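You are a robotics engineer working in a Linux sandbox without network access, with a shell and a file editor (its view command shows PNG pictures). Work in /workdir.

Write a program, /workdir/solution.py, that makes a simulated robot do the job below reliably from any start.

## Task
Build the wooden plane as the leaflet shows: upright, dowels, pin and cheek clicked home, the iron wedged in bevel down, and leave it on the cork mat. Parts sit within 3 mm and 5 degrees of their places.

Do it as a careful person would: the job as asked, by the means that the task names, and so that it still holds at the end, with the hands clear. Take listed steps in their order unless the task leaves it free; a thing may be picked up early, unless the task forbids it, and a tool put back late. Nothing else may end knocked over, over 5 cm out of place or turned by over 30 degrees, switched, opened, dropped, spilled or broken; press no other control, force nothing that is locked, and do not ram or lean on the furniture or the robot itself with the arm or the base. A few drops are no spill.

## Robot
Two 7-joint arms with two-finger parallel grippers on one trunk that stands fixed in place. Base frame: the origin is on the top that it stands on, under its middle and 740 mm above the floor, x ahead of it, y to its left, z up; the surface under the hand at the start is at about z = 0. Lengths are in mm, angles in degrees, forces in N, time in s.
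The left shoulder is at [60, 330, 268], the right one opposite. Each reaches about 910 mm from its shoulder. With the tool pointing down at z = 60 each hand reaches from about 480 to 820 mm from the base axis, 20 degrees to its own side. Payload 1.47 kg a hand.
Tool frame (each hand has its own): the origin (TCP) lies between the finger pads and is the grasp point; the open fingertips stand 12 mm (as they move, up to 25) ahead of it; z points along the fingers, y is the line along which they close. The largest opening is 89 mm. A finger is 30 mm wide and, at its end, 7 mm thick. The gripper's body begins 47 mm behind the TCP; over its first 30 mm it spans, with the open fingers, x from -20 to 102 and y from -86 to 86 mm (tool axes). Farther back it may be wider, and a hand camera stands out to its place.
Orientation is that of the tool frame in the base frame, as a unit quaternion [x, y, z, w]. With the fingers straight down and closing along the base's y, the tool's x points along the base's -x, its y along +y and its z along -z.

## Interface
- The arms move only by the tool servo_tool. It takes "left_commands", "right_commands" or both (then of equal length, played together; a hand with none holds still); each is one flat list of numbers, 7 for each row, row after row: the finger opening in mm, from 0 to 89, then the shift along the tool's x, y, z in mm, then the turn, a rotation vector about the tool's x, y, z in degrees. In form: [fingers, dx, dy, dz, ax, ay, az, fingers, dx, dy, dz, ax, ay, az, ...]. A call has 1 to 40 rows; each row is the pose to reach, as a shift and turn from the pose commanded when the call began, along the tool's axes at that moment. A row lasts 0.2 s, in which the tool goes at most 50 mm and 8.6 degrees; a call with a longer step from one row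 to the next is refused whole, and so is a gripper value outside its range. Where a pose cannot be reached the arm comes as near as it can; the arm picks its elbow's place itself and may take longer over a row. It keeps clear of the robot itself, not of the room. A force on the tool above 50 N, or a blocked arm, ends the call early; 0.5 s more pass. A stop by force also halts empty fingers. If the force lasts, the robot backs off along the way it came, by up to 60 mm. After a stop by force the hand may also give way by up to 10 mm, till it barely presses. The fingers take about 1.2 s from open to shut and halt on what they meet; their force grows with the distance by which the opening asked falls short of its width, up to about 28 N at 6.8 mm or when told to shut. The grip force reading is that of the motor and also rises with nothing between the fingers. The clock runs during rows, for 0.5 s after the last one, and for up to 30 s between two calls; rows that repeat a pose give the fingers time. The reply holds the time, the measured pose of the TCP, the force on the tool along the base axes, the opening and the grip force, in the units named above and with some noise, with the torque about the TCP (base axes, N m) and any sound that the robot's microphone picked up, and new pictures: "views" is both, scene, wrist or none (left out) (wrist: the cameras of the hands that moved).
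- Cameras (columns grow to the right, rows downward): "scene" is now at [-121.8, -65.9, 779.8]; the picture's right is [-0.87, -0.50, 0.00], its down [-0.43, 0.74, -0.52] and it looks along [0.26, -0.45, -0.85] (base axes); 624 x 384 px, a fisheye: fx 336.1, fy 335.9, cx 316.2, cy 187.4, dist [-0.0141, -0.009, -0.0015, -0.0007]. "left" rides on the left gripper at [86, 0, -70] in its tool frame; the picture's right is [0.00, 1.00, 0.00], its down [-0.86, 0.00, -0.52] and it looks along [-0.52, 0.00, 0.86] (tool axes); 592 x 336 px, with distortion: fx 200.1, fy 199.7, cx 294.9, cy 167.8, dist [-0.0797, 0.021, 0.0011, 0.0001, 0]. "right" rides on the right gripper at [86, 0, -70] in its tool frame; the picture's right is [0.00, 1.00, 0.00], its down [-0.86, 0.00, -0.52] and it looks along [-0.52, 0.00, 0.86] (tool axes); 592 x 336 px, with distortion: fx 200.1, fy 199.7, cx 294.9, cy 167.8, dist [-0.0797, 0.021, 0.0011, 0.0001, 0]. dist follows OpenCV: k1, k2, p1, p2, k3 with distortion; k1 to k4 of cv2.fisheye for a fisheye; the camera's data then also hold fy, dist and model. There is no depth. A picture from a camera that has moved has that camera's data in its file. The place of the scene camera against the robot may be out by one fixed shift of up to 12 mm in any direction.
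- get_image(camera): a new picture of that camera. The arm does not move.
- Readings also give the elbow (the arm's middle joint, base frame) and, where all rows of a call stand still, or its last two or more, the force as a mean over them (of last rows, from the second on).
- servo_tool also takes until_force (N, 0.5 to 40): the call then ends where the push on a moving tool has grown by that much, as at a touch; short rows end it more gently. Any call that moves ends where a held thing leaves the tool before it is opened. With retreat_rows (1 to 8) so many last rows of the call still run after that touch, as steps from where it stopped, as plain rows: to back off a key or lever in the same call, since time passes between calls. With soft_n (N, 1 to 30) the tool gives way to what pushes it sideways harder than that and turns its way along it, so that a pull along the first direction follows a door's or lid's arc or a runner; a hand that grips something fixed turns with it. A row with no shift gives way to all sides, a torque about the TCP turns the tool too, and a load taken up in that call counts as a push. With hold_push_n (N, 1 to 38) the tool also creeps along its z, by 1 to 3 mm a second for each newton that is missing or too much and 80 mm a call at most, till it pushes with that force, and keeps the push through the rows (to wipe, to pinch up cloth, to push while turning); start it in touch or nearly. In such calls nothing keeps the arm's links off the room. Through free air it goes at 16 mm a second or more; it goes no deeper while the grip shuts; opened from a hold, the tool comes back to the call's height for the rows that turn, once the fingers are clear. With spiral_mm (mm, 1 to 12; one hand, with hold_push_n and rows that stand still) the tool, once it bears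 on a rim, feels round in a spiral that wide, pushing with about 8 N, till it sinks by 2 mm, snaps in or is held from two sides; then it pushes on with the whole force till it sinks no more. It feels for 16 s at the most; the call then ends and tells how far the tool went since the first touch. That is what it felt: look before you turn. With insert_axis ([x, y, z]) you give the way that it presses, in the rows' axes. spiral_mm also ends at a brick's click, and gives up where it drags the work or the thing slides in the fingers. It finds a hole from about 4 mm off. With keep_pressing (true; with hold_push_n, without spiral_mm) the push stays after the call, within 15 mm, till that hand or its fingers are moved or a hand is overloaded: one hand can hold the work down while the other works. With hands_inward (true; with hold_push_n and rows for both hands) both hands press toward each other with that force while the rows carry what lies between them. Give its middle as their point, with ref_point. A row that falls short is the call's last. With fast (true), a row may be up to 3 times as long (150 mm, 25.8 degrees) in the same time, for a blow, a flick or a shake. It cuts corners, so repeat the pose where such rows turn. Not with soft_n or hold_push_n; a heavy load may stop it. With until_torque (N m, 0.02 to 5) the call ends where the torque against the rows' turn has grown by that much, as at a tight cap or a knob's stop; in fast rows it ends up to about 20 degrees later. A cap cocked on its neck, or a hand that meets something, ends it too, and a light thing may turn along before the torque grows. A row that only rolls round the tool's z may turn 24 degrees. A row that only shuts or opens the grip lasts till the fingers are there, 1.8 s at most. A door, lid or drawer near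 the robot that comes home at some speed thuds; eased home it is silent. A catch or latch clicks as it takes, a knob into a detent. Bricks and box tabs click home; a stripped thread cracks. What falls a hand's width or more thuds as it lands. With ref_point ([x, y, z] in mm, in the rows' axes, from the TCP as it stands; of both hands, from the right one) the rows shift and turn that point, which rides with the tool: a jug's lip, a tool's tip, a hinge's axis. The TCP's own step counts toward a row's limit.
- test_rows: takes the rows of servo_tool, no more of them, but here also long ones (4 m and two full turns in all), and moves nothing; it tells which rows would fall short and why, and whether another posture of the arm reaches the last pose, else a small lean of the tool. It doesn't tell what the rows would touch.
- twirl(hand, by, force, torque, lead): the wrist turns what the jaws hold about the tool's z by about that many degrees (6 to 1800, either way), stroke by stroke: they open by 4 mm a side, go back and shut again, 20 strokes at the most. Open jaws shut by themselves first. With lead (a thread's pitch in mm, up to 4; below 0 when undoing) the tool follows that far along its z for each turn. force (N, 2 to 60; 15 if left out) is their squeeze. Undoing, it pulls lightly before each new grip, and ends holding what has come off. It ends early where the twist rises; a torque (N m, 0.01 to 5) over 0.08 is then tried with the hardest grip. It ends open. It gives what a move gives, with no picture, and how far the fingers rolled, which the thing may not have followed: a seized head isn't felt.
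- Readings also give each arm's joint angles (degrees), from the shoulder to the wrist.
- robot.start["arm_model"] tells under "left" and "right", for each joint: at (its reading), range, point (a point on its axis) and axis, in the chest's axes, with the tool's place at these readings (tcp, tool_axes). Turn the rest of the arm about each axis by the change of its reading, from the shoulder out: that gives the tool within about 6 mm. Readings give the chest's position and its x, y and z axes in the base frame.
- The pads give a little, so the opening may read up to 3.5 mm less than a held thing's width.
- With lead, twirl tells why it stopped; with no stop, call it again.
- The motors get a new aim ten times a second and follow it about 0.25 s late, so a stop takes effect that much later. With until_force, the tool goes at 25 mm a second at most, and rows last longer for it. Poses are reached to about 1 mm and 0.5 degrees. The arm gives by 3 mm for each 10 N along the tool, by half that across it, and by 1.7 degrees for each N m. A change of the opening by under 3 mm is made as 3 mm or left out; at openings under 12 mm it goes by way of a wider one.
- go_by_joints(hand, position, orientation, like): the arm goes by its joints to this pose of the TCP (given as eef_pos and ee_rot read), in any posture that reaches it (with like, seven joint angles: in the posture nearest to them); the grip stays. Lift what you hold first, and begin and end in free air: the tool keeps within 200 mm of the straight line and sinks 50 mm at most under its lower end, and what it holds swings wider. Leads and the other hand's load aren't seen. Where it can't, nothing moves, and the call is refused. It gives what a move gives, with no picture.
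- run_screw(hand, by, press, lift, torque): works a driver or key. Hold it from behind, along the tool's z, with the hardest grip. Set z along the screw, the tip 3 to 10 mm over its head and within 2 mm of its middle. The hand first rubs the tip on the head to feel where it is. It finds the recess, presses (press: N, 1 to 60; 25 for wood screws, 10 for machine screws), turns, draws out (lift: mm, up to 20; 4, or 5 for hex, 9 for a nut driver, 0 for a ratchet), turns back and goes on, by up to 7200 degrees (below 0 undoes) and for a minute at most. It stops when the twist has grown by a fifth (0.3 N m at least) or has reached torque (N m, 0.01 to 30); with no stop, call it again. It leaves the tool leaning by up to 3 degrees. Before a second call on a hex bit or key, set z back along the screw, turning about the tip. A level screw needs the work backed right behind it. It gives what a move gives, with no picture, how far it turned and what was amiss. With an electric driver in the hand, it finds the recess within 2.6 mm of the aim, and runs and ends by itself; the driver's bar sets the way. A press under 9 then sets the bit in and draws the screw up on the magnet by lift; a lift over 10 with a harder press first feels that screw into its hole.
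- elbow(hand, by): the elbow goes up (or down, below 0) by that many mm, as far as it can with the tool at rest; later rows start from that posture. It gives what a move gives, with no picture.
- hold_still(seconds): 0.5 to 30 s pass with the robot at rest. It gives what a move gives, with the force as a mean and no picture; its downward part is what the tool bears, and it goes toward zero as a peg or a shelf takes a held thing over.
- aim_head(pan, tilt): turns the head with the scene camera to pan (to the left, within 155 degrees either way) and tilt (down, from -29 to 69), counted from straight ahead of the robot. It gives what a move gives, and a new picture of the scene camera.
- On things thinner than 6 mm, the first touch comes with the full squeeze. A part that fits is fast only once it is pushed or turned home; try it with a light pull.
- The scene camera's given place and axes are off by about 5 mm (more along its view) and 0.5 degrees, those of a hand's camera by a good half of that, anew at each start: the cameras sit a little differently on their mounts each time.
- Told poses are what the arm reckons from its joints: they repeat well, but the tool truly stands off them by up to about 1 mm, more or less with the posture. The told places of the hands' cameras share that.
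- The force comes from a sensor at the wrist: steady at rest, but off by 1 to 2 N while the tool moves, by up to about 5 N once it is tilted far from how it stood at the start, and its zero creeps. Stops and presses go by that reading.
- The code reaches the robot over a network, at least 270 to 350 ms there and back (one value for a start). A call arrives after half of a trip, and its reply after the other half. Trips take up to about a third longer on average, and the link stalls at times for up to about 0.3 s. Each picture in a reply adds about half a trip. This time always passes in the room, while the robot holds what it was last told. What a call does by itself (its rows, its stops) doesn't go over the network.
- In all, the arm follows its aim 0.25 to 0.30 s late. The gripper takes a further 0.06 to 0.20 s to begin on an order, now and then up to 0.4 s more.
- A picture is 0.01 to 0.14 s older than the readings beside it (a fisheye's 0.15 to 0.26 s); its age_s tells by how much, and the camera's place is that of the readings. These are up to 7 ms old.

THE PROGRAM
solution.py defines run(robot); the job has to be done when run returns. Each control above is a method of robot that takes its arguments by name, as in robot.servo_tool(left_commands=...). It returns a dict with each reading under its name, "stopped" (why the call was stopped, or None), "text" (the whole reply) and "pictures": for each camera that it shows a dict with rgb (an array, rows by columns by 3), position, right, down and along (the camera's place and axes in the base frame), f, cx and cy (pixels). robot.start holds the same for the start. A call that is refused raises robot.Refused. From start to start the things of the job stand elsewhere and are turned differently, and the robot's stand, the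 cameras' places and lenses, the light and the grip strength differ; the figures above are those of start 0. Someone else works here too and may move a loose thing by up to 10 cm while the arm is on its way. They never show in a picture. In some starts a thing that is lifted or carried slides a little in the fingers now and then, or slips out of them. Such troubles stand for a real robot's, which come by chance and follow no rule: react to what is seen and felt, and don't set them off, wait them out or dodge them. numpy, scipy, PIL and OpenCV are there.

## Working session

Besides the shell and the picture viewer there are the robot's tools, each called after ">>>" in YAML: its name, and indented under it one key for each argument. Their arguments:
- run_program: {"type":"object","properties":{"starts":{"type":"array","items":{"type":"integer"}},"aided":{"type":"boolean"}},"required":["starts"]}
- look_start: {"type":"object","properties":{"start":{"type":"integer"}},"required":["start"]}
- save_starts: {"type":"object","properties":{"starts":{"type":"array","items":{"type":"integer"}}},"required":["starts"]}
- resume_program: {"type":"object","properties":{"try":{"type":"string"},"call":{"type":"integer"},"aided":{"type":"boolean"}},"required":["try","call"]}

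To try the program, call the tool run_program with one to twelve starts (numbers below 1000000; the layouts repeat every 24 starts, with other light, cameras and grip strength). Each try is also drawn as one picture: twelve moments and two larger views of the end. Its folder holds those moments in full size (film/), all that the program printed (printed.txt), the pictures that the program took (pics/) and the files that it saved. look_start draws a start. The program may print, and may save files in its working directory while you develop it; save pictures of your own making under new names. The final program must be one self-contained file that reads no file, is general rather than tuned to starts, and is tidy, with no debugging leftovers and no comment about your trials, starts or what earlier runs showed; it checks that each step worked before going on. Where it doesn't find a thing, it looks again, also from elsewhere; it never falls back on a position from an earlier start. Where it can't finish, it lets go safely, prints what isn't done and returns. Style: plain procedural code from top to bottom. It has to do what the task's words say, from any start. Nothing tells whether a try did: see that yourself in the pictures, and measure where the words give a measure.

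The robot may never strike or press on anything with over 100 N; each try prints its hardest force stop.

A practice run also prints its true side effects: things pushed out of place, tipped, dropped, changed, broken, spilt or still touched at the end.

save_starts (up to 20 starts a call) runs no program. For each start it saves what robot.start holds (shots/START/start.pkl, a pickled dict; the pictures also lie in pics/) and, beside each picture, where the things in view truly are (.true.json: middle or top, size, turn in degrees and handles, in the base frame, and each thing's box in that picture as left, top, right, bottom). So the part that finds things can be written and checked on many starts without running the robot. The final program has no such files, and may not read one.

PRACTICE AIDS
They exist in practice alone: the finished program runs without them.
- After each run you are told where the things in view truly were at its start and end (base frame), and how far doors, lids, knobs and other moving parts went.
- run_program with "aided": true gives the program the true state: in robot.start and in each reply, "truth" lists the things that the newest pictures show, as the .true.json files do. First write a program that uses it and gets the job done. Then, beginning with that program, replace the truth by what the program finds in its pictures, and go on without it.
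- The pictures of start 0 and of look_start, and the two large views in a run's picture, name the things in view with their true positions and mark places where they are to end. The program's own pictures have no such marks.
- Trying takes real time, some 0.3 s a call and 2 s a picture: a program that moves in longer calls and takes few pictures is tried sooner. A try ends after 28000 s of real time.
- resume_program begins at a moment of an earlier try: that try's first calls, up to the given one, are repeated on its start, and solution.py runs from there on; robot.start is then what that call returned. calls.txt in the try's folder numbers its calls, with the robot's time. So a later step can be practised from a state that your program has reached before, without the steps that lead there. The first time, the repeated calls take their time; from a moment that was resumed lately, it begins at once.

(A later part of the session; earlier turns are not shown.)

```bash
cd /workdir && cat src/60_steps.py; cat dev/hook.py dev/build.sh dev/inject.py
```

```text
# ---------------------------------------------------------------- handling parts

UP = np.array([0.0, 0.0, 1.0])
PECKS = [(x, y, 0.0) for x, y in [(0, 0), *ring(1.4, 6), *ring(2.7, 12)]]


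def pinch(x, y, height, yaw, lean, width):
    """The grip whose fingertips stand at x, y of a part's frame, with their lower corners at height."""
    tips = shift(x, y, height + 15 * abs(np.sin(np.radians(lean))))
    return tips @ down(yaw, lean) @ shift(0, 0, -tip_ahead(width))


def edge_grips(places, height):
    """Grips across a wooden part's sole and top, each given as (x, yaw, lean)."""
    return [pinch(x, 26, height, yaw, lean, 52) for x, yaw, lean in places]


def grasp(pose, grip, width, corners, play=16):
    """Comes down on a part and shuts the fingers on it; gives the grip as it came out."""
    state["opening"] = width + play
    move(raised(pose @ grip, 55))
    if feel(pose @ grip, 8) and state["tool"][2, 3] > (pose @ grip)[2, 3] + 3:
        raise Setback("the fingers met something on their way down")
    set_fingers(max(width - 12, 0))
    if abs(state["width"] - width) > 2.5:
        raise Setback("the fingers did not close on the part")
    x, _, z = (inverse(pose @ grip) @ state["tool"])[:3, 3]
    grip = grip @ shift(x, 0, z)
    state["held"] = {"grip": grip, "width": width, "corners": apply(inverse(grip), corners), "source": state["aim"]}
    return grip


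def release(hover):
    """Takes the push off the tool, opens the fingers and draws back to a hover."""
    state["let go"], state["held"] = state["tool"], None
    follow([state["tool"]], rest=2)
    set_fingers(min(state["width"] + 16, 89))
    move(shift(*(hover[:3, 3] - state["aim"][:3, 3]) * 0.4) @ state["aim"], 8)
    move(hover)


def feed(seat, back, mouth, offsets):
    """Feeds the held part toward its seat, from back, till it is past the mouth; gives the seat that took it."""
    if feel(shift(*back * (mouth + 3)) @ seat, 5):
        raise Setback("the part has slid in the fingers")
    for offset in offsets:
        place = shift(*offset) @ seat
        move(shift(*back * (mouth + 5)) @ place, 4)
        for force, least in ((5, 0.9), (10, 2.5)):
            touched = feel(shift(*back * (mouth - 4.5)) @ place, force, 1)
            depth = mouth - (state["tool"][:3, 3] - place[:3, 3]) @ back
            log("   feed", np.array(offset), "depth %.1f" % depth)
            if not touched or depth > 2.5:
                return place
            if depth < least:
                break
    move(shift(*back * (mouth + 5)) @ seat, 4)
    raise Setback("the part did not find its way in")


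def clear_hand():
    """Lays a held part down where it was taken, and raises the open hand."""
    if state["held"]:
        source, lowest = state["held"]["source"], apply(state["aim"], state["held"]["corners"])[:, 2].min()
        move(raised(state["aim"], max(state["clear height"] - lowest, 5)), 10)
        travel(raised(source, 85))
        move(raised(source, 30))
        feel(raised(source, -4), 5)
    release(raised(state["tool"], np.clip(150 - state["tool"][2, 3], 10, 100)))


def prod(point, direction, tool, force, depth):
    """Pushes with the shut fingertips on a point, along a direction; tool gives their orientation."""
    def at(ahead):
        return shift(*(point + direction * ahead - tool[:3, 3])) @ tool @ shift(0, 0, -tip_ahead(0))

    state["opening"] = 0
    travel(raised(at(-25), 30), at(0))
    move(at(-12), 10)
    feel(at(depth), force, 1)
    move(at(-25), 10)
    move(raised(at(-25), 50))


# ---------------------------------------------------------------- the leaflet's steps

def bring(name, grips, width, target, corners):
    """Carries a thing low over the mat to the target, where the arm can work on it."""
    for _ in range(4):
        state["opening"] = 89
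        pose, grip = locate(name, grips, target, 70 if name == "upright" else 100)
        distance, angle = apart(pose, target)
        if distance < 5 and angle < 3:
            return
        grip = grasp(pose, grip, width, corners)
        move(raised(pose @ grip, 8), 4)
        move(raised(target @ grip, 6), 10)
        feel(raised(target @ grip, -3), 5, 1)
        release(raised(target @ grip, 80))
        state["at"][name] = target
    raise Setback("it does not stay where it is set down")


def lay_body(name="body"):
    """Lays the cherry cheek, with all that is on it, where the arm can work on all of it."""
    site = state["at"]["mat"] @ flat(68, 0, MAT_TOP, -90)
    distance, angle = apart(state["at"][name], site)
    if name == "cherry" or distance > 20 or angle > 10:
        places = [(side * x, yaw + side * skew, lean) for x, skew in ((50, 0), (60, 0), (60, 12))
                  for lean in (-15, -25, -35, -45) for side, yaw in ((1, 0), (-1, 180))]
        bring(name, edge_grips(places, 1.5), 52, site, wood_solid("cherry")[1])
    state["at"]["body"] = state["at"][name]


def rod_grips(rod, radius, tops):
    """Free tool poses on a fallen rod: those that let it be stood up at once if there are any, else all others."""
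    def grips(alongs, yaws, leans, width):
        tools = [flat(*apply(rod, [0, 0, ROD / 2 + along]), yaw_of(rod @ turn(y=-90)) + yaw)
                 @ pinch(ahead, 0, -radius - 1, 0, lean, width)
                 for (lean, ahead), along, yaw in itertools.product(leans, alongs, yaws)]
        return free_of(tops, tools, width + 12)

    lies = rod[2, 2] < 0.2
    standing = [(20, 0), (13, 0)]
    tools = grips((16, 9), [180], standing, 2 * radius) + (grips((-16, -9), [0], standing, 2 * radius) if lies else [])
    others = [(0, 0), (0, 10), (0, -10), (20, 11), (-20, -11), (35, 11), (-35, -11)]
    return ([tool for tool in tools if awkwardness(tool, 24) < 25]
            or grips((0, 15, -15), (0, 180), others, 2 * radius) + (grips([0], (90, -90), others, ROD) if lies else []))


def stand_rod(number):
    """Finds a rod that has left the fingers, stands it on the cherry cheek if it has fallen, and gives its place."""
    corners = rod_solid(number)[1]
    radius, body, tops = corners[:, 0].max(), state["at"]["body"], tops_of_things()
    stands = [body @ flat(x, 38, 9, yaw) for x in (-48, 34) for yaw in range(0, 360, 20)]
    beds = [body @ flat(14, y, 9 + radius, yaw) @ turn(y=90) @ shift(0, 0, -ROD / 2) for y in (34, 42) for yaw in (0, 180)]
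    for _ in range(4):
        rod = find_rod(number)
        if rod[2, 2] > 0.95:
            return shift(*apply(rod, [0, 0, ROD / 2])[:2], 6)
        tool = hover_over(np.eye(4), rod_grips(rod, radius, tops), None, 85)
        if tool is None:
            raise Setback("there is no room for the fingers at the fallen rod")
        if rod[2, 2] < 0.2 and tool[:3, 0] @ rod[:3, 2] < 0:
            rod = rod @ shift(0, 0, ROD) @ turn(x=180)
        width = ROD if abs(tool[:3, 1] @ rod[:3, 2]) > 0.7 else 2 * radius
        grip = grasp(rod, inverse(rod) @ tool, width, corners, 12)
        move(raised(tool, 85), 10)
        for places in (stands, beds):
            tool = hover_over(np.eye(4), free_of(tops, [place @ grip for place in places], width + 16), None, 70)
            if tool is not None:
                break
        else:
            raise Setback("there is no room to set the fallen rod down")
        move(raised(tool, 10), 10)
        feel(raised(tool, -6), 3, 1)
        release(raised(tool @ shift(0, 0, -30), 65))
    raise Setback("the fallen rod does not stay on its end")


def fit_rod(number):
    """Takes a dowel or the pin from its slot in the block and clicks it into its hole in the cherry cheek."""
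    lay_body()
    name, corners = rod_solid(number)
    width, in_cheek = np.ptp(corners[:, 0]), shift(*HOLES[number], 3)
    hold = shift(0, 0, ROD) @ down(0, -15 if number < 2 else 15)
    state["opening"] = 89
    if number in state["in block"]:
        block, grip = locate("block", [flat(SLOTS[number], 0, 8, yaw) @ hold for yaw in (0, 180)], height=75)
        tool = block @ grip
    else:
        place = stand_rod(number)
        tools = [place @ turn(z=yaw) @ hold for yaw in range(0, 360, 30)]
        tool = hover_over(np.eye(4), free_of(tops_of_things(), tools, width + 16), None, 75)
        if tool is None:
            raise Setback("the rod stands out of the hand's reach")
    grip = grasp(tool @ inverse(hold), hold, width, corners)
    state["in block"].discard(number)
    move(raised(tool, 78), 10)
    body, _ = locate("body", [in_cheek @ grip], height=75)
    beside = body @ shift(0, 10, 6) @ in_cheek @ grip
    move(raised(beside, 16), 15)
    look(); watch()
    if not feel(raised(beside, -10), 3, 2):
        raise Setback("the rod's end did not meet the cheek")
    log("   probe %.1f" % (state["tool"][2, 3] - beside[2, 3]))
    seat = raised(body @ in_cheek @ grip, state["tool"][2, 3] - beside[2, 3])
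    move(raised(state["aim"], 5), 5)
    move(raised(seat, 11), 5)
    state["heard"] = ""
    seat = feed(seat, UP, 6, PECKS)
    for force in (24, 32):
        if "snap" not in state["heard"]:
            feel(raised(seat, -force * 0.42), force - max(state["force"][2], 0), 1)
    if "snap" not in state["heard"]:
        raise Setback("no click was heard")
    state["built"].append((name, apply(in_cheek, corners)))
    release(raised(seat, 75))


def fit_wood(name, places):
    """Slides a block or the walnut cheek down over the rods; the cheek is pressed till it clicks."""
    lay_body()
    part = WOOD[name]
    grips = edge_grips(places, 1.5 if name == "walnut" else 20)
    mouth = 58 - part["seat"]
    state["opening"] = 89
    _, grip = locate(name, grips, raised(state["at"]["body"], part["seat"]))
    body, _ = locate("body", [raised(grip, part["seat"])])
    source, grip = locate(name, grips, raised(body, part["seat"]))
    grip = grasp(source, grip, 52, wood_solid(name)[1])
    move(raised(source @ grip, 80), 15)
    seat = raised(body, part["seat"]) @ grip
    if not travel(raised(seat, mouth + 18), seat):
        raise Setback("the arm did not get over the body")
    look(); watch()
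    state["heard"] = ""
    seat = feed(seat, UP, mouth, PECKS)
    held, state["held"] = state["held"], None
    if name == "walnut":
        feel(raised(seat, -14), 30, 1)
    else:
        feel(raised(seat, -4), 8)
    log("   seat %.1f" % (state["tool"][2, 3] - seat[2, 3]))
    if "snap" not in state["heard"] and state["tool"][2, 3] - seat[2, 3] > 6 and state["width"] > 48:
        state["held"] = held
        raise Setback("it did not come down on its seat")
    release(raised(seat, 100))
    in_view, alike = share(look(), name, apply(body, inner_points(part["outline"], part["seat"] + part["thick"])))
    log("   CHECK", name, "%.2f %.2f" % (in_view, alike)); watch()
    if alike < 0.5:
        raise Setback("it is not seen on the body")
    state["built"].append(wood_solid(name, part["seat"]))


def press_walnut():
    """Presses on the walnut cheek if it has not clicked yet."""
    for x in (0, -45, 55):
        if "snap" not in state["heard"]:
            body = state["at"]["body"]
            prod(apply(body, [x, 22, 58]), -UP, body @ down(180, 0), 35, 16)
    if "snap" not in state["heard"]:
        raise Setback("no click was heard")


def roll_over():
    """Rolls the body over the edge of its sole with the shut fingertips."""
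    def pushing(angle, gap=0.0):
        _, y, z = apply(turn(x=angle), [0, 52 + gap, 49])
        return pinch(3, y + 8, z - 8, 180, -25, 0)

    lay_body()
    state["opening"] = 89
    body, _ = locate("body", [raised(pushing(0, -34), 5)], height=80)
    set_fingers(0)
    move(raised(body @ pushing(0, 9), 35))
    if feel(body @ pushing(0, 9), 6):
        raise Setback("the fingers met something on their way down")
    follow([body @ pushing(angle) for angle in np.linspace(0, 52, 18)], until_force=10)
    move(raised(state["aim"], 60))
    set_fingers(89)
    upright = spot(look(), "upright", body @ shift(0, -35, 0))
    if upright is None:
        raise Setback("the body did not roll onto its sole")
    state["at"]["upright"] = upright


def set_upright():
    grips = [shift(x, 0, 42) @ down(180, -35) for x in (-20, -35, -50, -65)]
    bring("upright", grips, 58, state["at"]["mat"] @ flat(86, 0, MAT_TOP, -90), prism(rectangle(95, 29), 0, 52))


def drive_home(name, bed, grip):
    """Pushes the held iron down to the mat, or the held wedge in till it is tight or has reached its place."""
    if name == "iron":
        feel(bed @ shift(0, 0, -0.5) @ grip, 5, 1)
        return
    for depth in np.arange((inverse(bed) @ state["aim"] @ inverse(grip))[0, 3] + 1.25, 16, 1.25):
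        follow([bed @ shift(depth, 0, -0.2 - 0.2 * depth) @ grip])
        sunk = (bed @ grip)[2, 3] - state["tool"][2, 3]
        log("   drive %.1f sunk %.1f F %.1f" % (depth, sunk, np.linalg.norm(state["force"])))
        if sunk > 1.5 or np.linalg.norm(state["force"]) > 26:
            return


def fit_blade(name):
    """Slides the iron down the bed to the sole, or drives the wedge in between the iron and the pin."""
    if name == "iron":
        in_body, mouth, near = BED @ shift(-58, 0, 0), 71.5, -18
        grips = [pinch(-45, 0, -3.5, 180, -15, 38), pinch(-53, 0, -3, 0, 0, 38), pinch(-53, 0, -5, 0, -15, 38)]
    else:
        in_body, mouth, near = BED @ shift(-55.7, 0, 4), 56.3, -4
        grips = [pinch(-30, 0, 1, yaw, lean, 38) for yaw, lean in ((180, -15), (0, 0), (0, -15), (0, 10))]
    state["opening"] = 89
    body, _ = locate("upright", [shift(-20, 0, 42) @ down(180, -35)], height=90)
    source, grip = locate(name, grips, body @ in_body, 80)
    grip = grasp(source, grip, 38, BLADES[name])
    move(raised(source @ grip, 10), 4)
    move(raised(source @ grip, 105), 15)
    bed = body @ in_body
    back, across = -bed[:3, 0], bed[:3, 1]
    seat = bed @ shift(0, 0, 1.8) @ grip
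    if not travel(raised(shift(*back * (mouth + 8)) @ seat, 45), seat):
        raise Setback("the arm did not get over the body")
    move(shift(*back * (mouth + 8)) @ seat, 10)
    look(); watch()
    place = feed(seat, back, mouth - 3, [across * side for side in (0, 1.2, -1.2, 2.4, -2.4)])
    bed = shift(*(place[:3, 3] - seat[:3, 3])) @ bed
    state["held"], state["clear height"] = None, 102.0
    feel(bed @ shift(near, 0, 1.2) @ grip, 8, 2)
    thick_end, thin_end = (BLADES[name][side * BLADES[name][:, 0] > 0] for side in (-1, 1))
    butt = np.vstack([thick_end, 0.65 * thick_end + 0.35 * thin_end])
    for _ in range(3):
        drive_home(name, bed, grip)
        release(raised(state["tool"] @ shift(0, 0, -30), 40))
        seen, fitting = fit_outline(look(), [(name, butt)], bed)
        log("   CHECK", name, (inverse(bed) @ seen)[:3, 3], "%.2f" % fitting); watch()
        if fitting < 0.4:
            raise Setback("it is not seen in the body")
        if (inverse(bed) @ seen)[0, 3] > -4:
            return
        grip = grasp(seen, grip, 38, BLADES[name])
        state["held"] = None
    raise Setback("it does not go home")


def begin(robot):
    """Notes the start and brings both hands up and clear of the leaflet."""
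    state.update({"robot": robot, "model": robot.start["arm_model"]["right"], "opening": 89.0, "heard": "",
                  "chest": np.array(robot.start["chest position"], float), "mount": np.zeros(6), "at": {},
                  "held": None, "clear height": 72.0, "in block": set(range(5)), "built": [wood_solid("cherry")]})
    take_in(robot.start)
    left = measured(robot.start, "left")
    over = shift(left[0, 3] - 40, left[1, 3], 380) @ down()
    poses = between(left, over, 40) + between(over, shift(330, 220, 420) @ down(), 40)
    take_in(robot.servo_tool(left_commands=rows_for(poses, left, 89.0)))
    x, y, z = state["tool"][:3, 3]
    move(shift(min(x, 370), y, max(z, 360 if x > 300 else 300)) @ down())


def look_around():
    find_surroundings()
    calibrate()
    survey((80, 45, -45, -85))


STEPS = [
    ("look around", look_around),
    ("lay out the cherry cheek", lay_body, "cherry"),
    ("click in the first dowel", fit_rod, 0),
    ("click in the second dowel", fit_rod, 1),
    ("click in the third dowel", fit_rod, 2),
    ("click in the fourth dowel", fit_rod, 3),
    ("click in the pin", fit_rod, 4),
    ("fit the heel block", fit_wood, "heel", [(-50, yaw, lean) for yaw in (0, 180) for lean in (10, -10, 25, -25)]),
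    ("fit the toe block", fit_wood, "toe", [(62, yaw, lean) for yaw in (0, 180) for lean in (10, -10, 25, -25)]),
    ("put on the walnut cheek", fit_wood, "walnut",
     [(-10, 180, -15), (-30, 180, -15), (-30, 180, -5), (0, 180, 0), (15, 180, 15), (30, 180, 10), (10, 180, 25)]),
    ("click the walnut cheek home", press_walnut),
    ("roll the body upright", roll_over),
    ("set the body square on the mat", set_upright),
    ("put in the iron", fit_blade, "iron"),
    ("drive in the wedge", fit_blade, "wedge"),
]


# ---- development only
import pickle as _pk, os as _os, builtins as _bi
np.set_printoptions(precision=2,suppress=True,linewidth=200)
def log(*a):
    with open('log.txt','a') as f: _bi.print(*a,file=f)
_look=look
def look():
    import sys
    p=_look()
    state['n']=state.get('n',0)+1
    q={k:v for k,v in p.items() if k not in('tint','clear')}; q['blue']=state['blue']; q['rgb']=p['rgb'].astype(np.uint8); q['mount']=state['mount'].copy(); q['truth']=state.get('truth')
    f=sys._getframe(1); q['tag']=f.f_code.co_name+'<'+f.f_back.f_code.co_name
    q['known']={k:v for k,v in state.get('at',{}).items()}; q['held']=state['held']; q['in block']=set(state['in block']); q['step']=state.get('step'); q['built']=list(state.get('built',[]))
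    _pk.dump(q,open('p%03d.pkl'%state['n'],'wb'))
    p['n']=state['n']
    log('   look',state['n'],q['tag'])
    return p
class _Spy:
    def __init__(s,r,k=0): s._r=r; s.start=r.start; s.Refused=r.Refused; s.k=k
    def __getattr__(s,name):
        fn=getattr(s._r,name)
        def call(**kw):
            import sys
            f=sys._getframe(1); names=[]
            while f and len(names)<5 and f.f_code.co_name!='run':
                if f.f_code.co_name not in('follow','glide','<genexpr>','<listcomp>'): names.append(f.f_code.co_name)
                f=f.f_back
            s.k+=1
            try: r=fn(**kw)
            except Exception as e:
                log(s.k,name,'REFUSED',e); raise
            if r.get('truth'): state['truth']=r['truth']
            if 'right_eef_pos' in r:
                extra={k:v for k,v in r.items() if not k.startswith(('left','right','chest','head','stopped')) and k not in('text','time','stopped','truth','pictures')}
                st=(r['stopped'] or '').replace('(right hand)','')
                st='TOUCH' if 'as much as was asked' in st else st[:200]
                log(s.k,'<'.join(names[:3]),{k:round(float(v)) if isinstance(v,float) else v for k,v in kw.items() if k not in('right_commands','left_commands','position','orientation','like','hand')} or '','t%.0f'%r['time'],r['right_eef_pos'],'F',r['right_wrist_force'],'w',r['right_width'],'q',' '.join('%d'%v for v in r['right_joint angles']),st,extra or '')
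            elif name=='test_rows' and 'fall short' in r['text']: log(s.k,'test',r['text'][:300].replace('\n',' '))
            return r
        return call
_begin=begin
def begin(robot):
    _begin(_Spy(robot))
def dump(tag):
    d={k:v for k,v in state.items() if k not in('robot','reply','truth')}; d['k']=state['robot'].k
    d['survey']=[{**p,'rgb':p['rgb'].astype(np.uint8),'tint':None,'clear':None} for p in d.get('survey',[])]
    _pk.dump(d,open('state_%s.pkl'%tag,'wb')); log('== dump',tag,'after call',state['robot'].k)
def restore(robot,blob):
    import base64,zlib
    state.update(_pk.loads(zlib.decompress(base64.b64decode(blob)))); state['robot']=_Spy(robot,state['k'])
    state['survey']=[develop({**p,'rgb':p['rgb'].astype(np.float32)}) for p in state['survey']]
    aim=state['aim']; take_in(robot.start); state['aim']=aim
_NAMES={'cherry':'cherry plane cheek','body':'cherry plane cheek','upright':'cherry plane cheek','heel':'heel block','toe':'toe block','walnut':'walnut plane cheek','block':'dowel block','iron':'thick plane iron','wedge':'plane wedge'}
def truth_of(name,pose):
    for t in state.get('truth') or []:
        if t['name']==_NAMES[name]:
            m=np.array([0,24.5,0]) if name=='upright' else middle_of(shape_of(name)[1])
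            return 'ERR %s %.1f'%((apply(pose,m)-t['centre'])[:2],wrap(yaw_of(pose)-t['yaw']))
    return ''
def watch():
    out=[]
    for t in state.get('truth') or []:
        if 'centre' in t and t['name'] in list(_NAMES.values())+['plane dowel','brass cross pin'] and np.linalg.norm(np.array(t['centre'])-state['tool'][:3,3])<75:
            out.append('%s %s rel %s yaw %d tilt %d z %s'%(t['name'],t['centre'],np.array(t['centre'])-state['tool'][:3,3],t['yaw'],t['tilt'],t['foot_top_z']))
    log('   WATCH',' | '.join(out))
def watch_all():
    log('   ALL',' | '.join('%s %s yaw %d tilt %d z %s'%(t['name'],t['centre'],t['yaw'],t['tilt'],t['foot_top_z']) for t in state.get('truth') or [] if 'centre' in t and t['name'] in list(_NAMES.values())+['plane dowel','brass cross pin'] and np.linalg.norm(np.array(t['centre'])[:2]-state['tool'][:2,3])<130))
def run(robot):
    import traceback
    first=0
    if 'BLOB' in globals(): restore(robot,BLOB); first=state['step']+1
    else: begin(robot)
    try:
        for k in range(first,min(len(STEPS),globals().get('LAST',99)+1)):
            state['step']=k; log('==== STEP',k,STEPS[k][0])
            for attempt in range(5):
                try:
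                    if attempt: clear_hand()
                    STEPS[k][1](*STEPS[k][2:]); break
                except Setback as e:
                    log('==== SETBACK',e); look(); watch_all(); dump('set%02d_%d'%(k,attempt))
            else: raise Setback('gave up')
            dump('%02d'%k)
        log('==== DONE'); travel(polar(0,210,200,0,-10)); look()
    except Exception:
        log('==== FAILED',traceback.format_exc()); look()
#!/bin/bash
# build.sh [state.pkl] [extra.py]
cd /workdir
cat src/[0-8]*.py dev/hook.py > solution.py
if [ -n "$1" ] && [ "$1" != "-" ]; then python -c "import zlib,base64;print('BLOB='+repr(base64.b64encode(zlib.compress(open('$1','rb').read())).decode()))" >> solution.py; fi
if [ -n "$2" ]; then cat $2 >> solution.py; fi
python -c "import ast;ast.parse(open('/workdir/solution.py').read())"

# test rig: opens the fingers at a random moment of a carry
_rng=np.random.default_rng()
_follow=follow; _grasp=grasp
def grasp(*a):
    g=_grasp(*a)
    import sys
    state['fuse']=None
    if state['step'] in DROPS and state['step'] not in state.setdefault('dropped steps',[]) and sys._getframe(1).f_code.co_name!='stand_rod':
        state['dropped steps'].append(state['step'])
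        if _rng.random()<CHANCE: state['fuse']=int(_rng.integers(*DROPS[state['step']]))
    return g
def follow(poses,rest=1,**options):
    if state['held'] and state.get('fuse') is not None and not options:
        poses=list(poses)
        if len(poses)>state['fuse']:
            k=min(state['fuse'],34); state['fuse']=None; w=state['held']['width']
            tail=(poses[k:k+2]+[poses[min(k+1,len(poses)-1)]]*3)[:5]
            rows=rows_for(poses[:k],state['aim'],state['opening'])+rows_for(tail[:3],state['aim'],w+12)+rows_for(tail[3:],state['aim'],state['opening'])
            take_in(state['robot'].servo_tool(right_commands=rows)); state['let go'],state['held']=state['tool'],None
            log('   INJECTED DROP',state['tool'][:3,3]); raise Setback('the part slipped out of the fingers')
        state['fuse']-=len(poses)
    return _follow(poses,rest,**options)
```

View /workdir/start0/pics/000_scene.png

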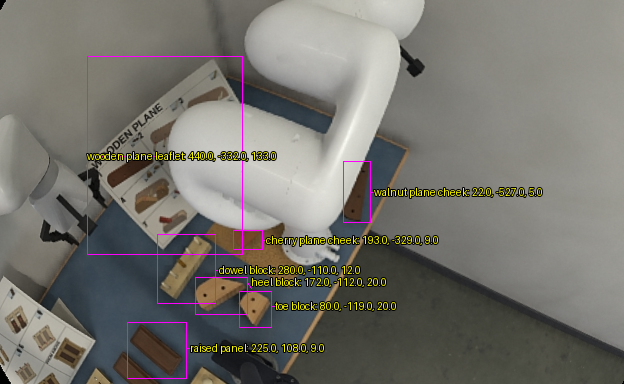

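```bash
cd /workdir && ls runs | tail -30; cat dev/sum.py dev/ev.sh dev/pm.py dev/off.py; cat /tmp/t3.py
```

```text
032_start17
032_start18
032_start19
032_start20
032_start21
032_start22
033_start18
034_start17
035_start18
036_start18
037_start0
037_start13
037_start14
037_start20
037_start3
037_start7
038_start0
038_start13
038_start14
038_start20
038_start3
038_start7
039_start100
039_start103
039_start107
039_start111
040_start100
040_start103
040_start107
040_start111
import sys,glob,re
for d in sorted(glob.glob('/workdir/runs/%s_*'%sys.argv[1]),key=lambda d:int(d.split('start')[-1])):
    try: L=open(d+'/log.txt').read().split('\n')
    except Exception: print(d,'no log'); continue
    ok=any('==== DONE' in l for l in L)
    step=0; pecks={}; notes=[]
    for l in L:
        if l.startswith('==== STEP'): step=int(l.split()[2])
        if l.startswith('   feed'): pecks[step]=pecks.get(step,0)+1
        if 'SETBACK' in l: notes.append('%d:%s'%(step,l[13:]))
        if re.match(r'^(\S+\.)?\w*(Error|Refused|Exception)\b',l): notes.append(l[:150])
        if re.search('above 50|blocked|overload',l): notes.append('%d:STOP'%step)
    t=[l for l in L if re.search(r' t\d+ ',l)]
    print(d.split('/')[-1],'DONE' if ok else 'FAIL@%d'%step, re.search(r' (t\d+) ',t[-1]).group(1), 'pecks',{k:v for k,v in pecks.items() if v>1},'surveys',sum('look' in l and 'survey<locate' in l for l in L)//5, 'joints',sum(bool(re.match(r'\d+ take_posture<',l)) for l in L)//2, notes or '')
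#!/bin/bash
for d in $(ls -d /workdir/runs/$1_* | sort -t t -k3 -n); do echo "== $(basename $d)"; grep -E "==== S|INJECT|DROPPED|      rod|probe|FAILED|Error|DONE|CHECK" $d/log.txt | grep -vE "probe -?0\.|slipped out" | sed -e 's/==== STEP \([0-9]*\).*/[\1]/; s/==== SETBACK/SETBACK/; s/  */ /g; s/\(\.[0-9]\)[0-9]/\1/g' | tr '\n' ';' | cut -c1-${2:-1500}; echo; done
# pm.py run scale cols n...
exec(open('/workdir/dev/off.py').read())
run=sys.argv[1]; s=float(sys.argv[2]); cols=int(sys.argv[3]); ims=[]
for n in sys.argv[4:]:
    p=loadp(run,int(n)); im=bgr(p,s=s); cv2.putText(im,n+' '+str(p.get('tag')),(4,14),0,0.45,(0,255,255),1); ims.append(im)
tile(ims,cols)
import glob,pickle,sys,numpy as np,cv2
for f in sorted(glob.glob('/workdir/src/[0-8]*.py')): exec(compile(open(f).read(),f,'exec'))
np.set_printoptions(precision=2,suppress=True,linewidth=170)
state['model']=pickle.load(open('/workdir/shots/0/start.pkl','rb'))['arm_model']['right']; state['chest']=np.array([0,0,268.]); state['mount']=np.zeros(6)
def loadp(run,n,mount=True):
    p=pickle.load(open(f'{run}/p{n:03d}.pkl','rb')); p['rgb']=p['rgb'].astype(np.float32)
    if mount:
        state['mount']=p['mount'][:6]
        if p.get('blue') is not None: state['blue']=p['blue']
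    if mount and 'held' in p: state.update(held=p['held'],built=p['built'],at=dict(p['known']),**{'in block':p['in block']})
    return develop(p)
def truth(start):
    import json
    T={}
    for c in ('scene','right','left'):
        for t in json.load(open(f'/workdir/shots/{start%24}/pics/000_{c}.true.json'))['things']: T[t['name']]=t
    return T
def bgr(p,gain=1.3,s=1):
    im=np.clip(p['rgb'][...,::-1]*gain,0,255).astype(np.uint8).copy()
    return cv2.resize(im,None,fx=s,fy=s,interpolation=cv2.INTER_CUBIC) if s!=1 else im
def dots(im,uv,s=1,c=(0,255,0),r=1):
    for u,v in np.reshape(uv,(-1,2)):
        if abs(u)<2000 and abs(v)<2000: cv2.circle(im,(int(round(((u+.5)*s-.5)*16)),int(round(((v+.5)*s-.5)*16))),int(r*16),c,-1,cv2.LINE_AA,4)
def tile(ims,cols,f='/tmp/m.png'):
    h=max(i.shape[0] for i in ims);w=max(i.shape[1] for i in ims)
    M=np.zeros((-(-len(ims)//cols)*h,cols*w,3),np.uint8)
    for k,i in enumerate(ims): M[(k//cols)*h:(k//cols)*h+i.shape[0],(k%cols)*w:(k%cols)*w+i.shape[1]]=i
    cv2.imwrite(f,M)
def hand_points(width):
    h=width/2
    pts=[(x,s*y,z) for s in(-1,1) for x,y,z in ((18,h+8,22),(-18,h+8,22),(20,h+42,-47),(-20,h+42,-47),(20,h+42,-77),(-20,h+42,-77),(102,25,-47),(105,25,-100),(38,55,-50),(-38,55,-50),(38,55,-130),(-38,55,-130))]
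    pts+=[(46*np.cos(a),46*np.sin(a),z) for a in np.radians(np.arange(0,360,30)) for z in(-150,-220,-295)]
    return np.array(pts)
def leaf_clear(t,P):
    L=inverse(flat(t['centre'][0],t['centre'][1],0,t['yaw'])); q=apply(L,P)
    face=(np.abs(q[:,1])-96.5+0.364*q[:,2])*0.94; end=np.abs(q[:,0])-210
    return np.min(np.where((face>0)&(end>0),np.hypot(face,end),np.maximum(face,end)))
def tp(t,c=(0,0)): return flat(t['centre'][0],t['centre'][1],0,t['yaw'])@shift(-c[0],-c[1],0)
def log(*a): print(*a)
state.update(at={},held=None,opening=89,**{'clear height':72,'in block':set()})
exec(open('/workdir/dev/off.py').read())
import time
V=len(sys.argv)>1
def log(*a):
    if V: print(*a)
for s in (0,3,7,13,14,20):
    run=f'runs/037_start{s}'; ns=[]; old=[]; pend=[]
    for l in open(run+'/log.txt'):
        if 'look' in l and 'views_of' in l: ns.append(int(l.split()[1]))
        if l.startswith('>> drop') or l.startswith('>> later'):
            if l.startswith('>> drop'): number=int(l.split()[2]); old+=pend; pend=[]
            if len(ns)>=2:
                P=[loadp(run,n) for n in ns]
                for o in old: state['built']=state['built']+[(o[0],apply(inverse(state['at']['body']),o[1]))]
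                t0=time.time(); near=P[1]['tool'][:3,3]
                r=rod_in(P,number,near)
                T=[t for p in P for t in p['truth'] if t['name'] in('plane dowel','brass cross pin')]
                if r is None: print(s,ns,number,'NONE')
                else:
                    m=apply(r,[0,0,27.5]); t=min(T,key=lambda t:np.linalg.norm(m-t['centre']))
                    print(s,ns,number,'mid',m,'err',m-t['centre'],'tilt %.1f/%d yaw %.0f/%d'%(np.degrees(np.arccos(r[2,2])),t['tilt'],np.degrees(np.arctan2(r[1,2],r[0,2])),t['yaw']),'%.1fs'%(time.time()-t0))
                    pend=[(rod_solid(number)[0],apply(r,rod_solid(number)[1]))]
            ns=[]
```

```bash
cd /workdir && for f in runs/*/log.txt; do awk -v f=$f '/==== STEP/{s=$0} /left the tool|  DROPPED/{print f, s, substr($0,1,230)}' $f; done | grep -v "03[789]_\|040_" | cut -c1-300 | head -40
```

```text
runs/027_start4/log.txt ==== STEP 4 click in the third dowel 93 travel<fit_rod<<lambda>  t198 [251.1, -310.0, 136.0] F [0.3, 0.4, 0.7] w 0.0 q 37 -54 -17 171 -28 71 -49 stopped in row 13 : the held thing left the tool; the commanded pose is now the measured one 
runs/029_start5/log.txt ==== STEP 8 fit the toe block 200 move<fit_wood  t384 [43.7, -133.4, 105.1] F [0.1, -0.1, -1.4] w 40.1 q 62 -47 38 169 27 64 148 stopped in row 5 : the held thing left the tool; the commanded pose is now the measured one 
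runs/029_start5/log.txt ==== STEP 8 fit the toe block    DROPPED [  4.06 -82.88  61.19]
runs/029_start9/log.txt ==== STEP 7 fit the heel block 179 move<fit_wood  t362 [172.0, -103.0, 126.0] F [0.1, 0.6, 0.4] w 40.0 q 69 -14 1 148 -8 69 -16 stopped in row 7 : the held thing left the tool; the commanded pose is now the measured one 
runs/029_start9/log.txt ==== STEP 7 fit the heel block    DROPPED [ 147.43 -162.71   79.89]
runs/032_start16/log.txt ==== STEP 7 fit the heel block 171 move<fit_wood  t342 [167.3, -70.4, 125.6] F [0.3, 0.3, 0.0] w 39.9 q 95 -9 -19 143 -14 69 -16 stopped in row 7 : the held thing left the tool; the commanded pose is now the measured one 
runs/032_start16/log.txt ==== STEP 7 fit the heel block    DROPPED [ 153.14 -133.69   79.66]
runs/032_start22/log.txt ==== STEP 7 fit the heel block 193 move<fit_wood  t380 [145.2, -99.3, 116.3] F [0.2, -0.4, 0.5] w 40.0 q 93 -15 -14 151 -14 67 -16 stopped in row 6 : the held thing left the tool; the commanded pose is now the measured one 
runs/032_start22/log.txt ==== STEP 7 fit the heel block    DROPPED [ 134.91 -162.92   70.14]
```

```bash
cd /workdir && for s in 0 3 7 13 14 20; do echo "== $s"; grep -E "^>>|look " runs/038_start$s/log.txt | grep -vE "find_surr|calibrate|survey<look" | cut -c1-260 | tr '\n' ';' | sed 's/   look //g' | cut -c1-1700; echo; done
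```

```text
== 0
11 locate<bring;12 locate<bring;13 locate<fit_rod;14 locate<fit_rod;15 fit_rod<run;16 locate<fit_rod;17 locate<fit_rod;18 fit_rod<run;19 locate<fit_rod;20 locate<fit_rod;21 fit_rod<run;22 locate<fit_rod;23 locate<fit_rod;24 fit_rod<run;25 locate<fit_rod;26 locate<fit_rod;27 fit_rod<run;28 locate<run;29 views_of<drop_on;30 views_of<drop_on;31 views_of<drop_on;>> drop iron phase 5/12 at [ 269.7 -485.4  145.5] [([242.0, -556.0, 18.0], -114.0, 0, [16.0, 20.0])];32 locate<run;33 views_of<drop_on;34 views_of<drop_on;35 views_of<drop_on;>> drop wedge phase 7/12 at [ 216.2 -481.4  150.9] [([181.0, -548.0, 21.0], -116.0, 5, [8.0, 35.0])];36 locate<run;37 views_of<drop_on;38 views_of<drop_on;39 views_of<drop_on;>> drop heel phase 16/23 at [ 264.2 -271.3  126.1] [([223.0, -258.0, 57.0], -76.0, 90, [2.0, 111.0])];40 locate<run;41 views_of<drop_on;42 views_of<drop_on;43 views_of<drop_on;>> drop toe phase 19/35 at [ 262.4 -263.   127.9] [([265.0, -211.0, 30.0], -91.0, 90, [4.0, 56.0])];44 locate<run;45 views_of<drop_on;46 views_of<drop_on;47 views_of<drop_on;>> drop walnut phase 13/23 at [ 252.5 -404.5  108. ] [([225.0, -434.0, 19.0], -68.0, 6, [4.0, 33.0])];48 survey<run;49 survey<run;50 survey<run;51 survey<run;52 survey<run;

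== 3
11 locate<bring;12 locate<bring;13 locate<fit_rod;14 locate<fit_rod;15 fit_rod<run;16 locate<fit_rod;17 locate<fit_rod;18 fit_rod<run;19 locate<fit_rod;20 locate<fit_rod;21 fit_rod<run;22 locate<fit_rod;23 locate<fit_rod;24 fit_rod<run;25 locate<fit_rod;26 locate<fit_rod;27 fit_rod<run;28 locate<run;29 views_of<drop_on;30 views_of<drop_on;31 views_of<drop_on;>> drop iron phase 9/12 at [ 318.  -410.3  159.9] [([287.0, -520.0, 14.0], -120.0, 11, [0.0, 28.0])];32 locate<run;33 views_of<drop_on;34 views_of<drop_on;35 views_of<drop_on;>> drop wedge phase 8/12 at [ 262.2 -432.   155.6] [([245.0, -502.0, 17.0], -118.0, 10, [-1.0, 34.0])];36 locate<run;37 views_of<drop_on;38 views_of<drop_on;39 views_of<drop_on;>> drop heel phase 9/23 at [ 238.3 -163.4  126.1] [([226.0, -161.0, 20.0], -118.0, 0, [0.0, 40.0])];40 locate<run;41 views_of<drop_on;42 views_of<drop_on;43 views_of<drop_on;>> drop toe phase 25/59 at [ 138.5 -117.1  203.6] [([117.0, -120.0, 20.0], -154.0, 0, [0.0, 40.0])];44 locate<run;45 views_of<drop_on;46 views_of<drop_on;47 views_of<drop_on;>> drop walnut phase 9/35 at [ 159.1 -566.1  189.3] [([130.0, -597.0, 5.0], -75.0, 0, [0.0, 9.0])];48 survey<run;49 survey<run;50 survey<run;51 survey<run;52 survey<run;

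== 7
11 locate<bring;

== 13
11 locate<bring;12 locate<bring;13 locate<fit_rod;14 locate<fit_rod;15 fit_rod<run;16 locate<fit_rod;17 locate<fit_rod;18 fit_rod<run;19 locate<fit_rod;20 locate<fit_rod;21 fit_rod<run;22 locate<fit_rod;23 locate<fit_rod;24 fit_rod<run;25 locate<fit_rod;26 locate<fit_rod;27 fit_rod<run;28 locate<run;29 views_of<drop_on;30 views_of<drop_on;31 views_of<drop_on;>> drop iron phase 6/13 at [ 307.8 -498.6  146. ] [([276.0, -570.0, 18.0], -115.0, 0, [16.0, 20.0])];32 locate<run;33 views_of<drop_on;34 views_of<drop_on;35 views_of<drop_on;>> drop wedge phase 6/12 at [ 237.6 -501.2  148.1] [([204.0, -536.0, 21.0], -99.0, 5, [8.0, 35.0])];36 locate<run;37 views_of<drop_on;38 views_of<drop_on;39 views_of<drop_on;>> drop heel phase 14/22 at [ 261.4 -275.4  127.3] [([172.0, -231.0, 30.0], -148.0, 90, [4.0, 56.0])];40 locate<run;41 views_of<drop_on;42 views_of<drop_on;43 views_of<drop_on;>> drop toe phase 22/35 at [ 271.9 -311.5  126.7] [([356.0, -239.0, 28.0], -69.0, 144, [-13.0, 68.0])];44 locate<run;45 views_of<drop_on;46 views_of<drop_on;47 views_of<drop_on;>> drop walnut phase 18/27 at [ 250.1 -381.   107.1] [([211.0, -421.0, 27.0], -93.0, 13, [4.0, 49.0])];48 survey<run;49 survey<run;50 survey<run;51 survey<run;52 survey<run;

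== 14
11 locate<bring;12 locate<bring;13 locate<fit_rod;14 locate<fit_rod;15 fit_rod<run;16 locate<fit_rod;17 locate<fit_rod;18 fit_rod<run;19 locate<fit_rod;20 locate<fit_rod;21 fit_rod<run;22 locate<fit_rod;23 locate<fit_rod;24 fit_rod<run;25 locate<fit_rod;26 locate<fit_rod;27 fit_rod<run;28 locate<run;29 views_of<drop_on;30 views_of<drop_on;31 views_of<drop_on;>> drop iron phase 3/12 at [ 215.5 -517.1  115.2] [([218.0, -564.0, 18.0], -88.0, 0, [16.0, 20.0])];32 locate<run;33 views_of<drop_on;34 views_of<drop_on;35 views_of<drop_on;>> drop wedge phase 7/12 at [ 194.9 -512.2  151.8] [([154.0, -592.0, 21.0], -90.0, 5, [8.0, 35.0])];36 locate<run;37 views_of<drop_on;38 views_of<drop_on;39 views_of<drop_on;>> drop heel phase 19/23 at [ 260.7 -273.2  114. ] [([262.0, -294.0, 33.0], -90.0, 0, [13.0, 53.0])];40 locate<run;41 locate<run;42 views_of<drop_on;43 views_of<drop_on;44 views_of<drop_on;>> drop toe phase 19/35 at [ 247.5 -252.6  126.9] [([44.0, -176.0, 20.0], -49.0, 90, [-22.0, 62.0])];45 locate<run;46 views_of<drop_on;47 views_of<drop_on;48 views_of<drop_on;>> drop walnut phase 18/26 at [ 259.4 -352.4  105.9] [([224.0, -394.0, 29.0], -83.0, 60, [4.0, 54.0])];49 survey<run;50 survey<run;51 survey<run;52 survey<run;53 survey<run;

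== 20
11 locate<bring;12 locate<bring;13 locate<fit_rod;14 locate<fit_rod;15 fit_rod<run;16 locate<fit_rod;17 locate<fit_rod;18 fit_rod<run;19 locate<fit_rod;20 locate<fit_rod;21 fit_rod<run;22 locate<fit_rod;23 locate<fit_rod;24 fit_rod<run;25 locate<fit_rod;26 locate<fit_rod;27 fit_rod<run;28 locate<run;29 views_of<drop_on;30 views_of<drop_on;31 views_of<drop_on;>> drop iron phase 7/12 at [ 249.8 -457.6  152.7] [([228.0, -547.0, 18.0], -96.0, 0, [16.0, 20.0])];32 locate<run;33 locate<run;34 views_of<drop_on;35 views_of<drop_on;36 views_of<drop_on;>> drop wedge phase 8/12 at [ 245.9 -462.5  155. ] [([198.0, -492.0, 20.0], -14.0, 16, [-1.0, 41.0])];37 locate<run;38 views_of<drop_on;39 views_of<drop_on;40 views_of<drop_on;>> drop heel phase 19/23 at [ 264.7 -272.1  114.6] [([333.0, -313.0, 20.0], -115.0, 180, [0.0, 40.0])];41 locate<run;42 views_of<drop_on;43 views_of<drop_on;44 views_of<drop_on;>> drop toe phase 10/35 at [ 163.  -138.4  123.4] [([93.0, -122.0, 20.0], -32.0, 0, [0.0, 40.0])];45 locate<run;46 views_of<drop_on;47 views_of<drop_on;48 views_of<drop_on;>> drop walnut phase 18/34 at [ 225.  -482.4  105.4] [([199.0, -484.0, 29.0], -96.0, 7, [20.0, 38.0])];49 survey<run;50 survey<run;51 survey<run;52 survey<run;53 survey<run;
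```

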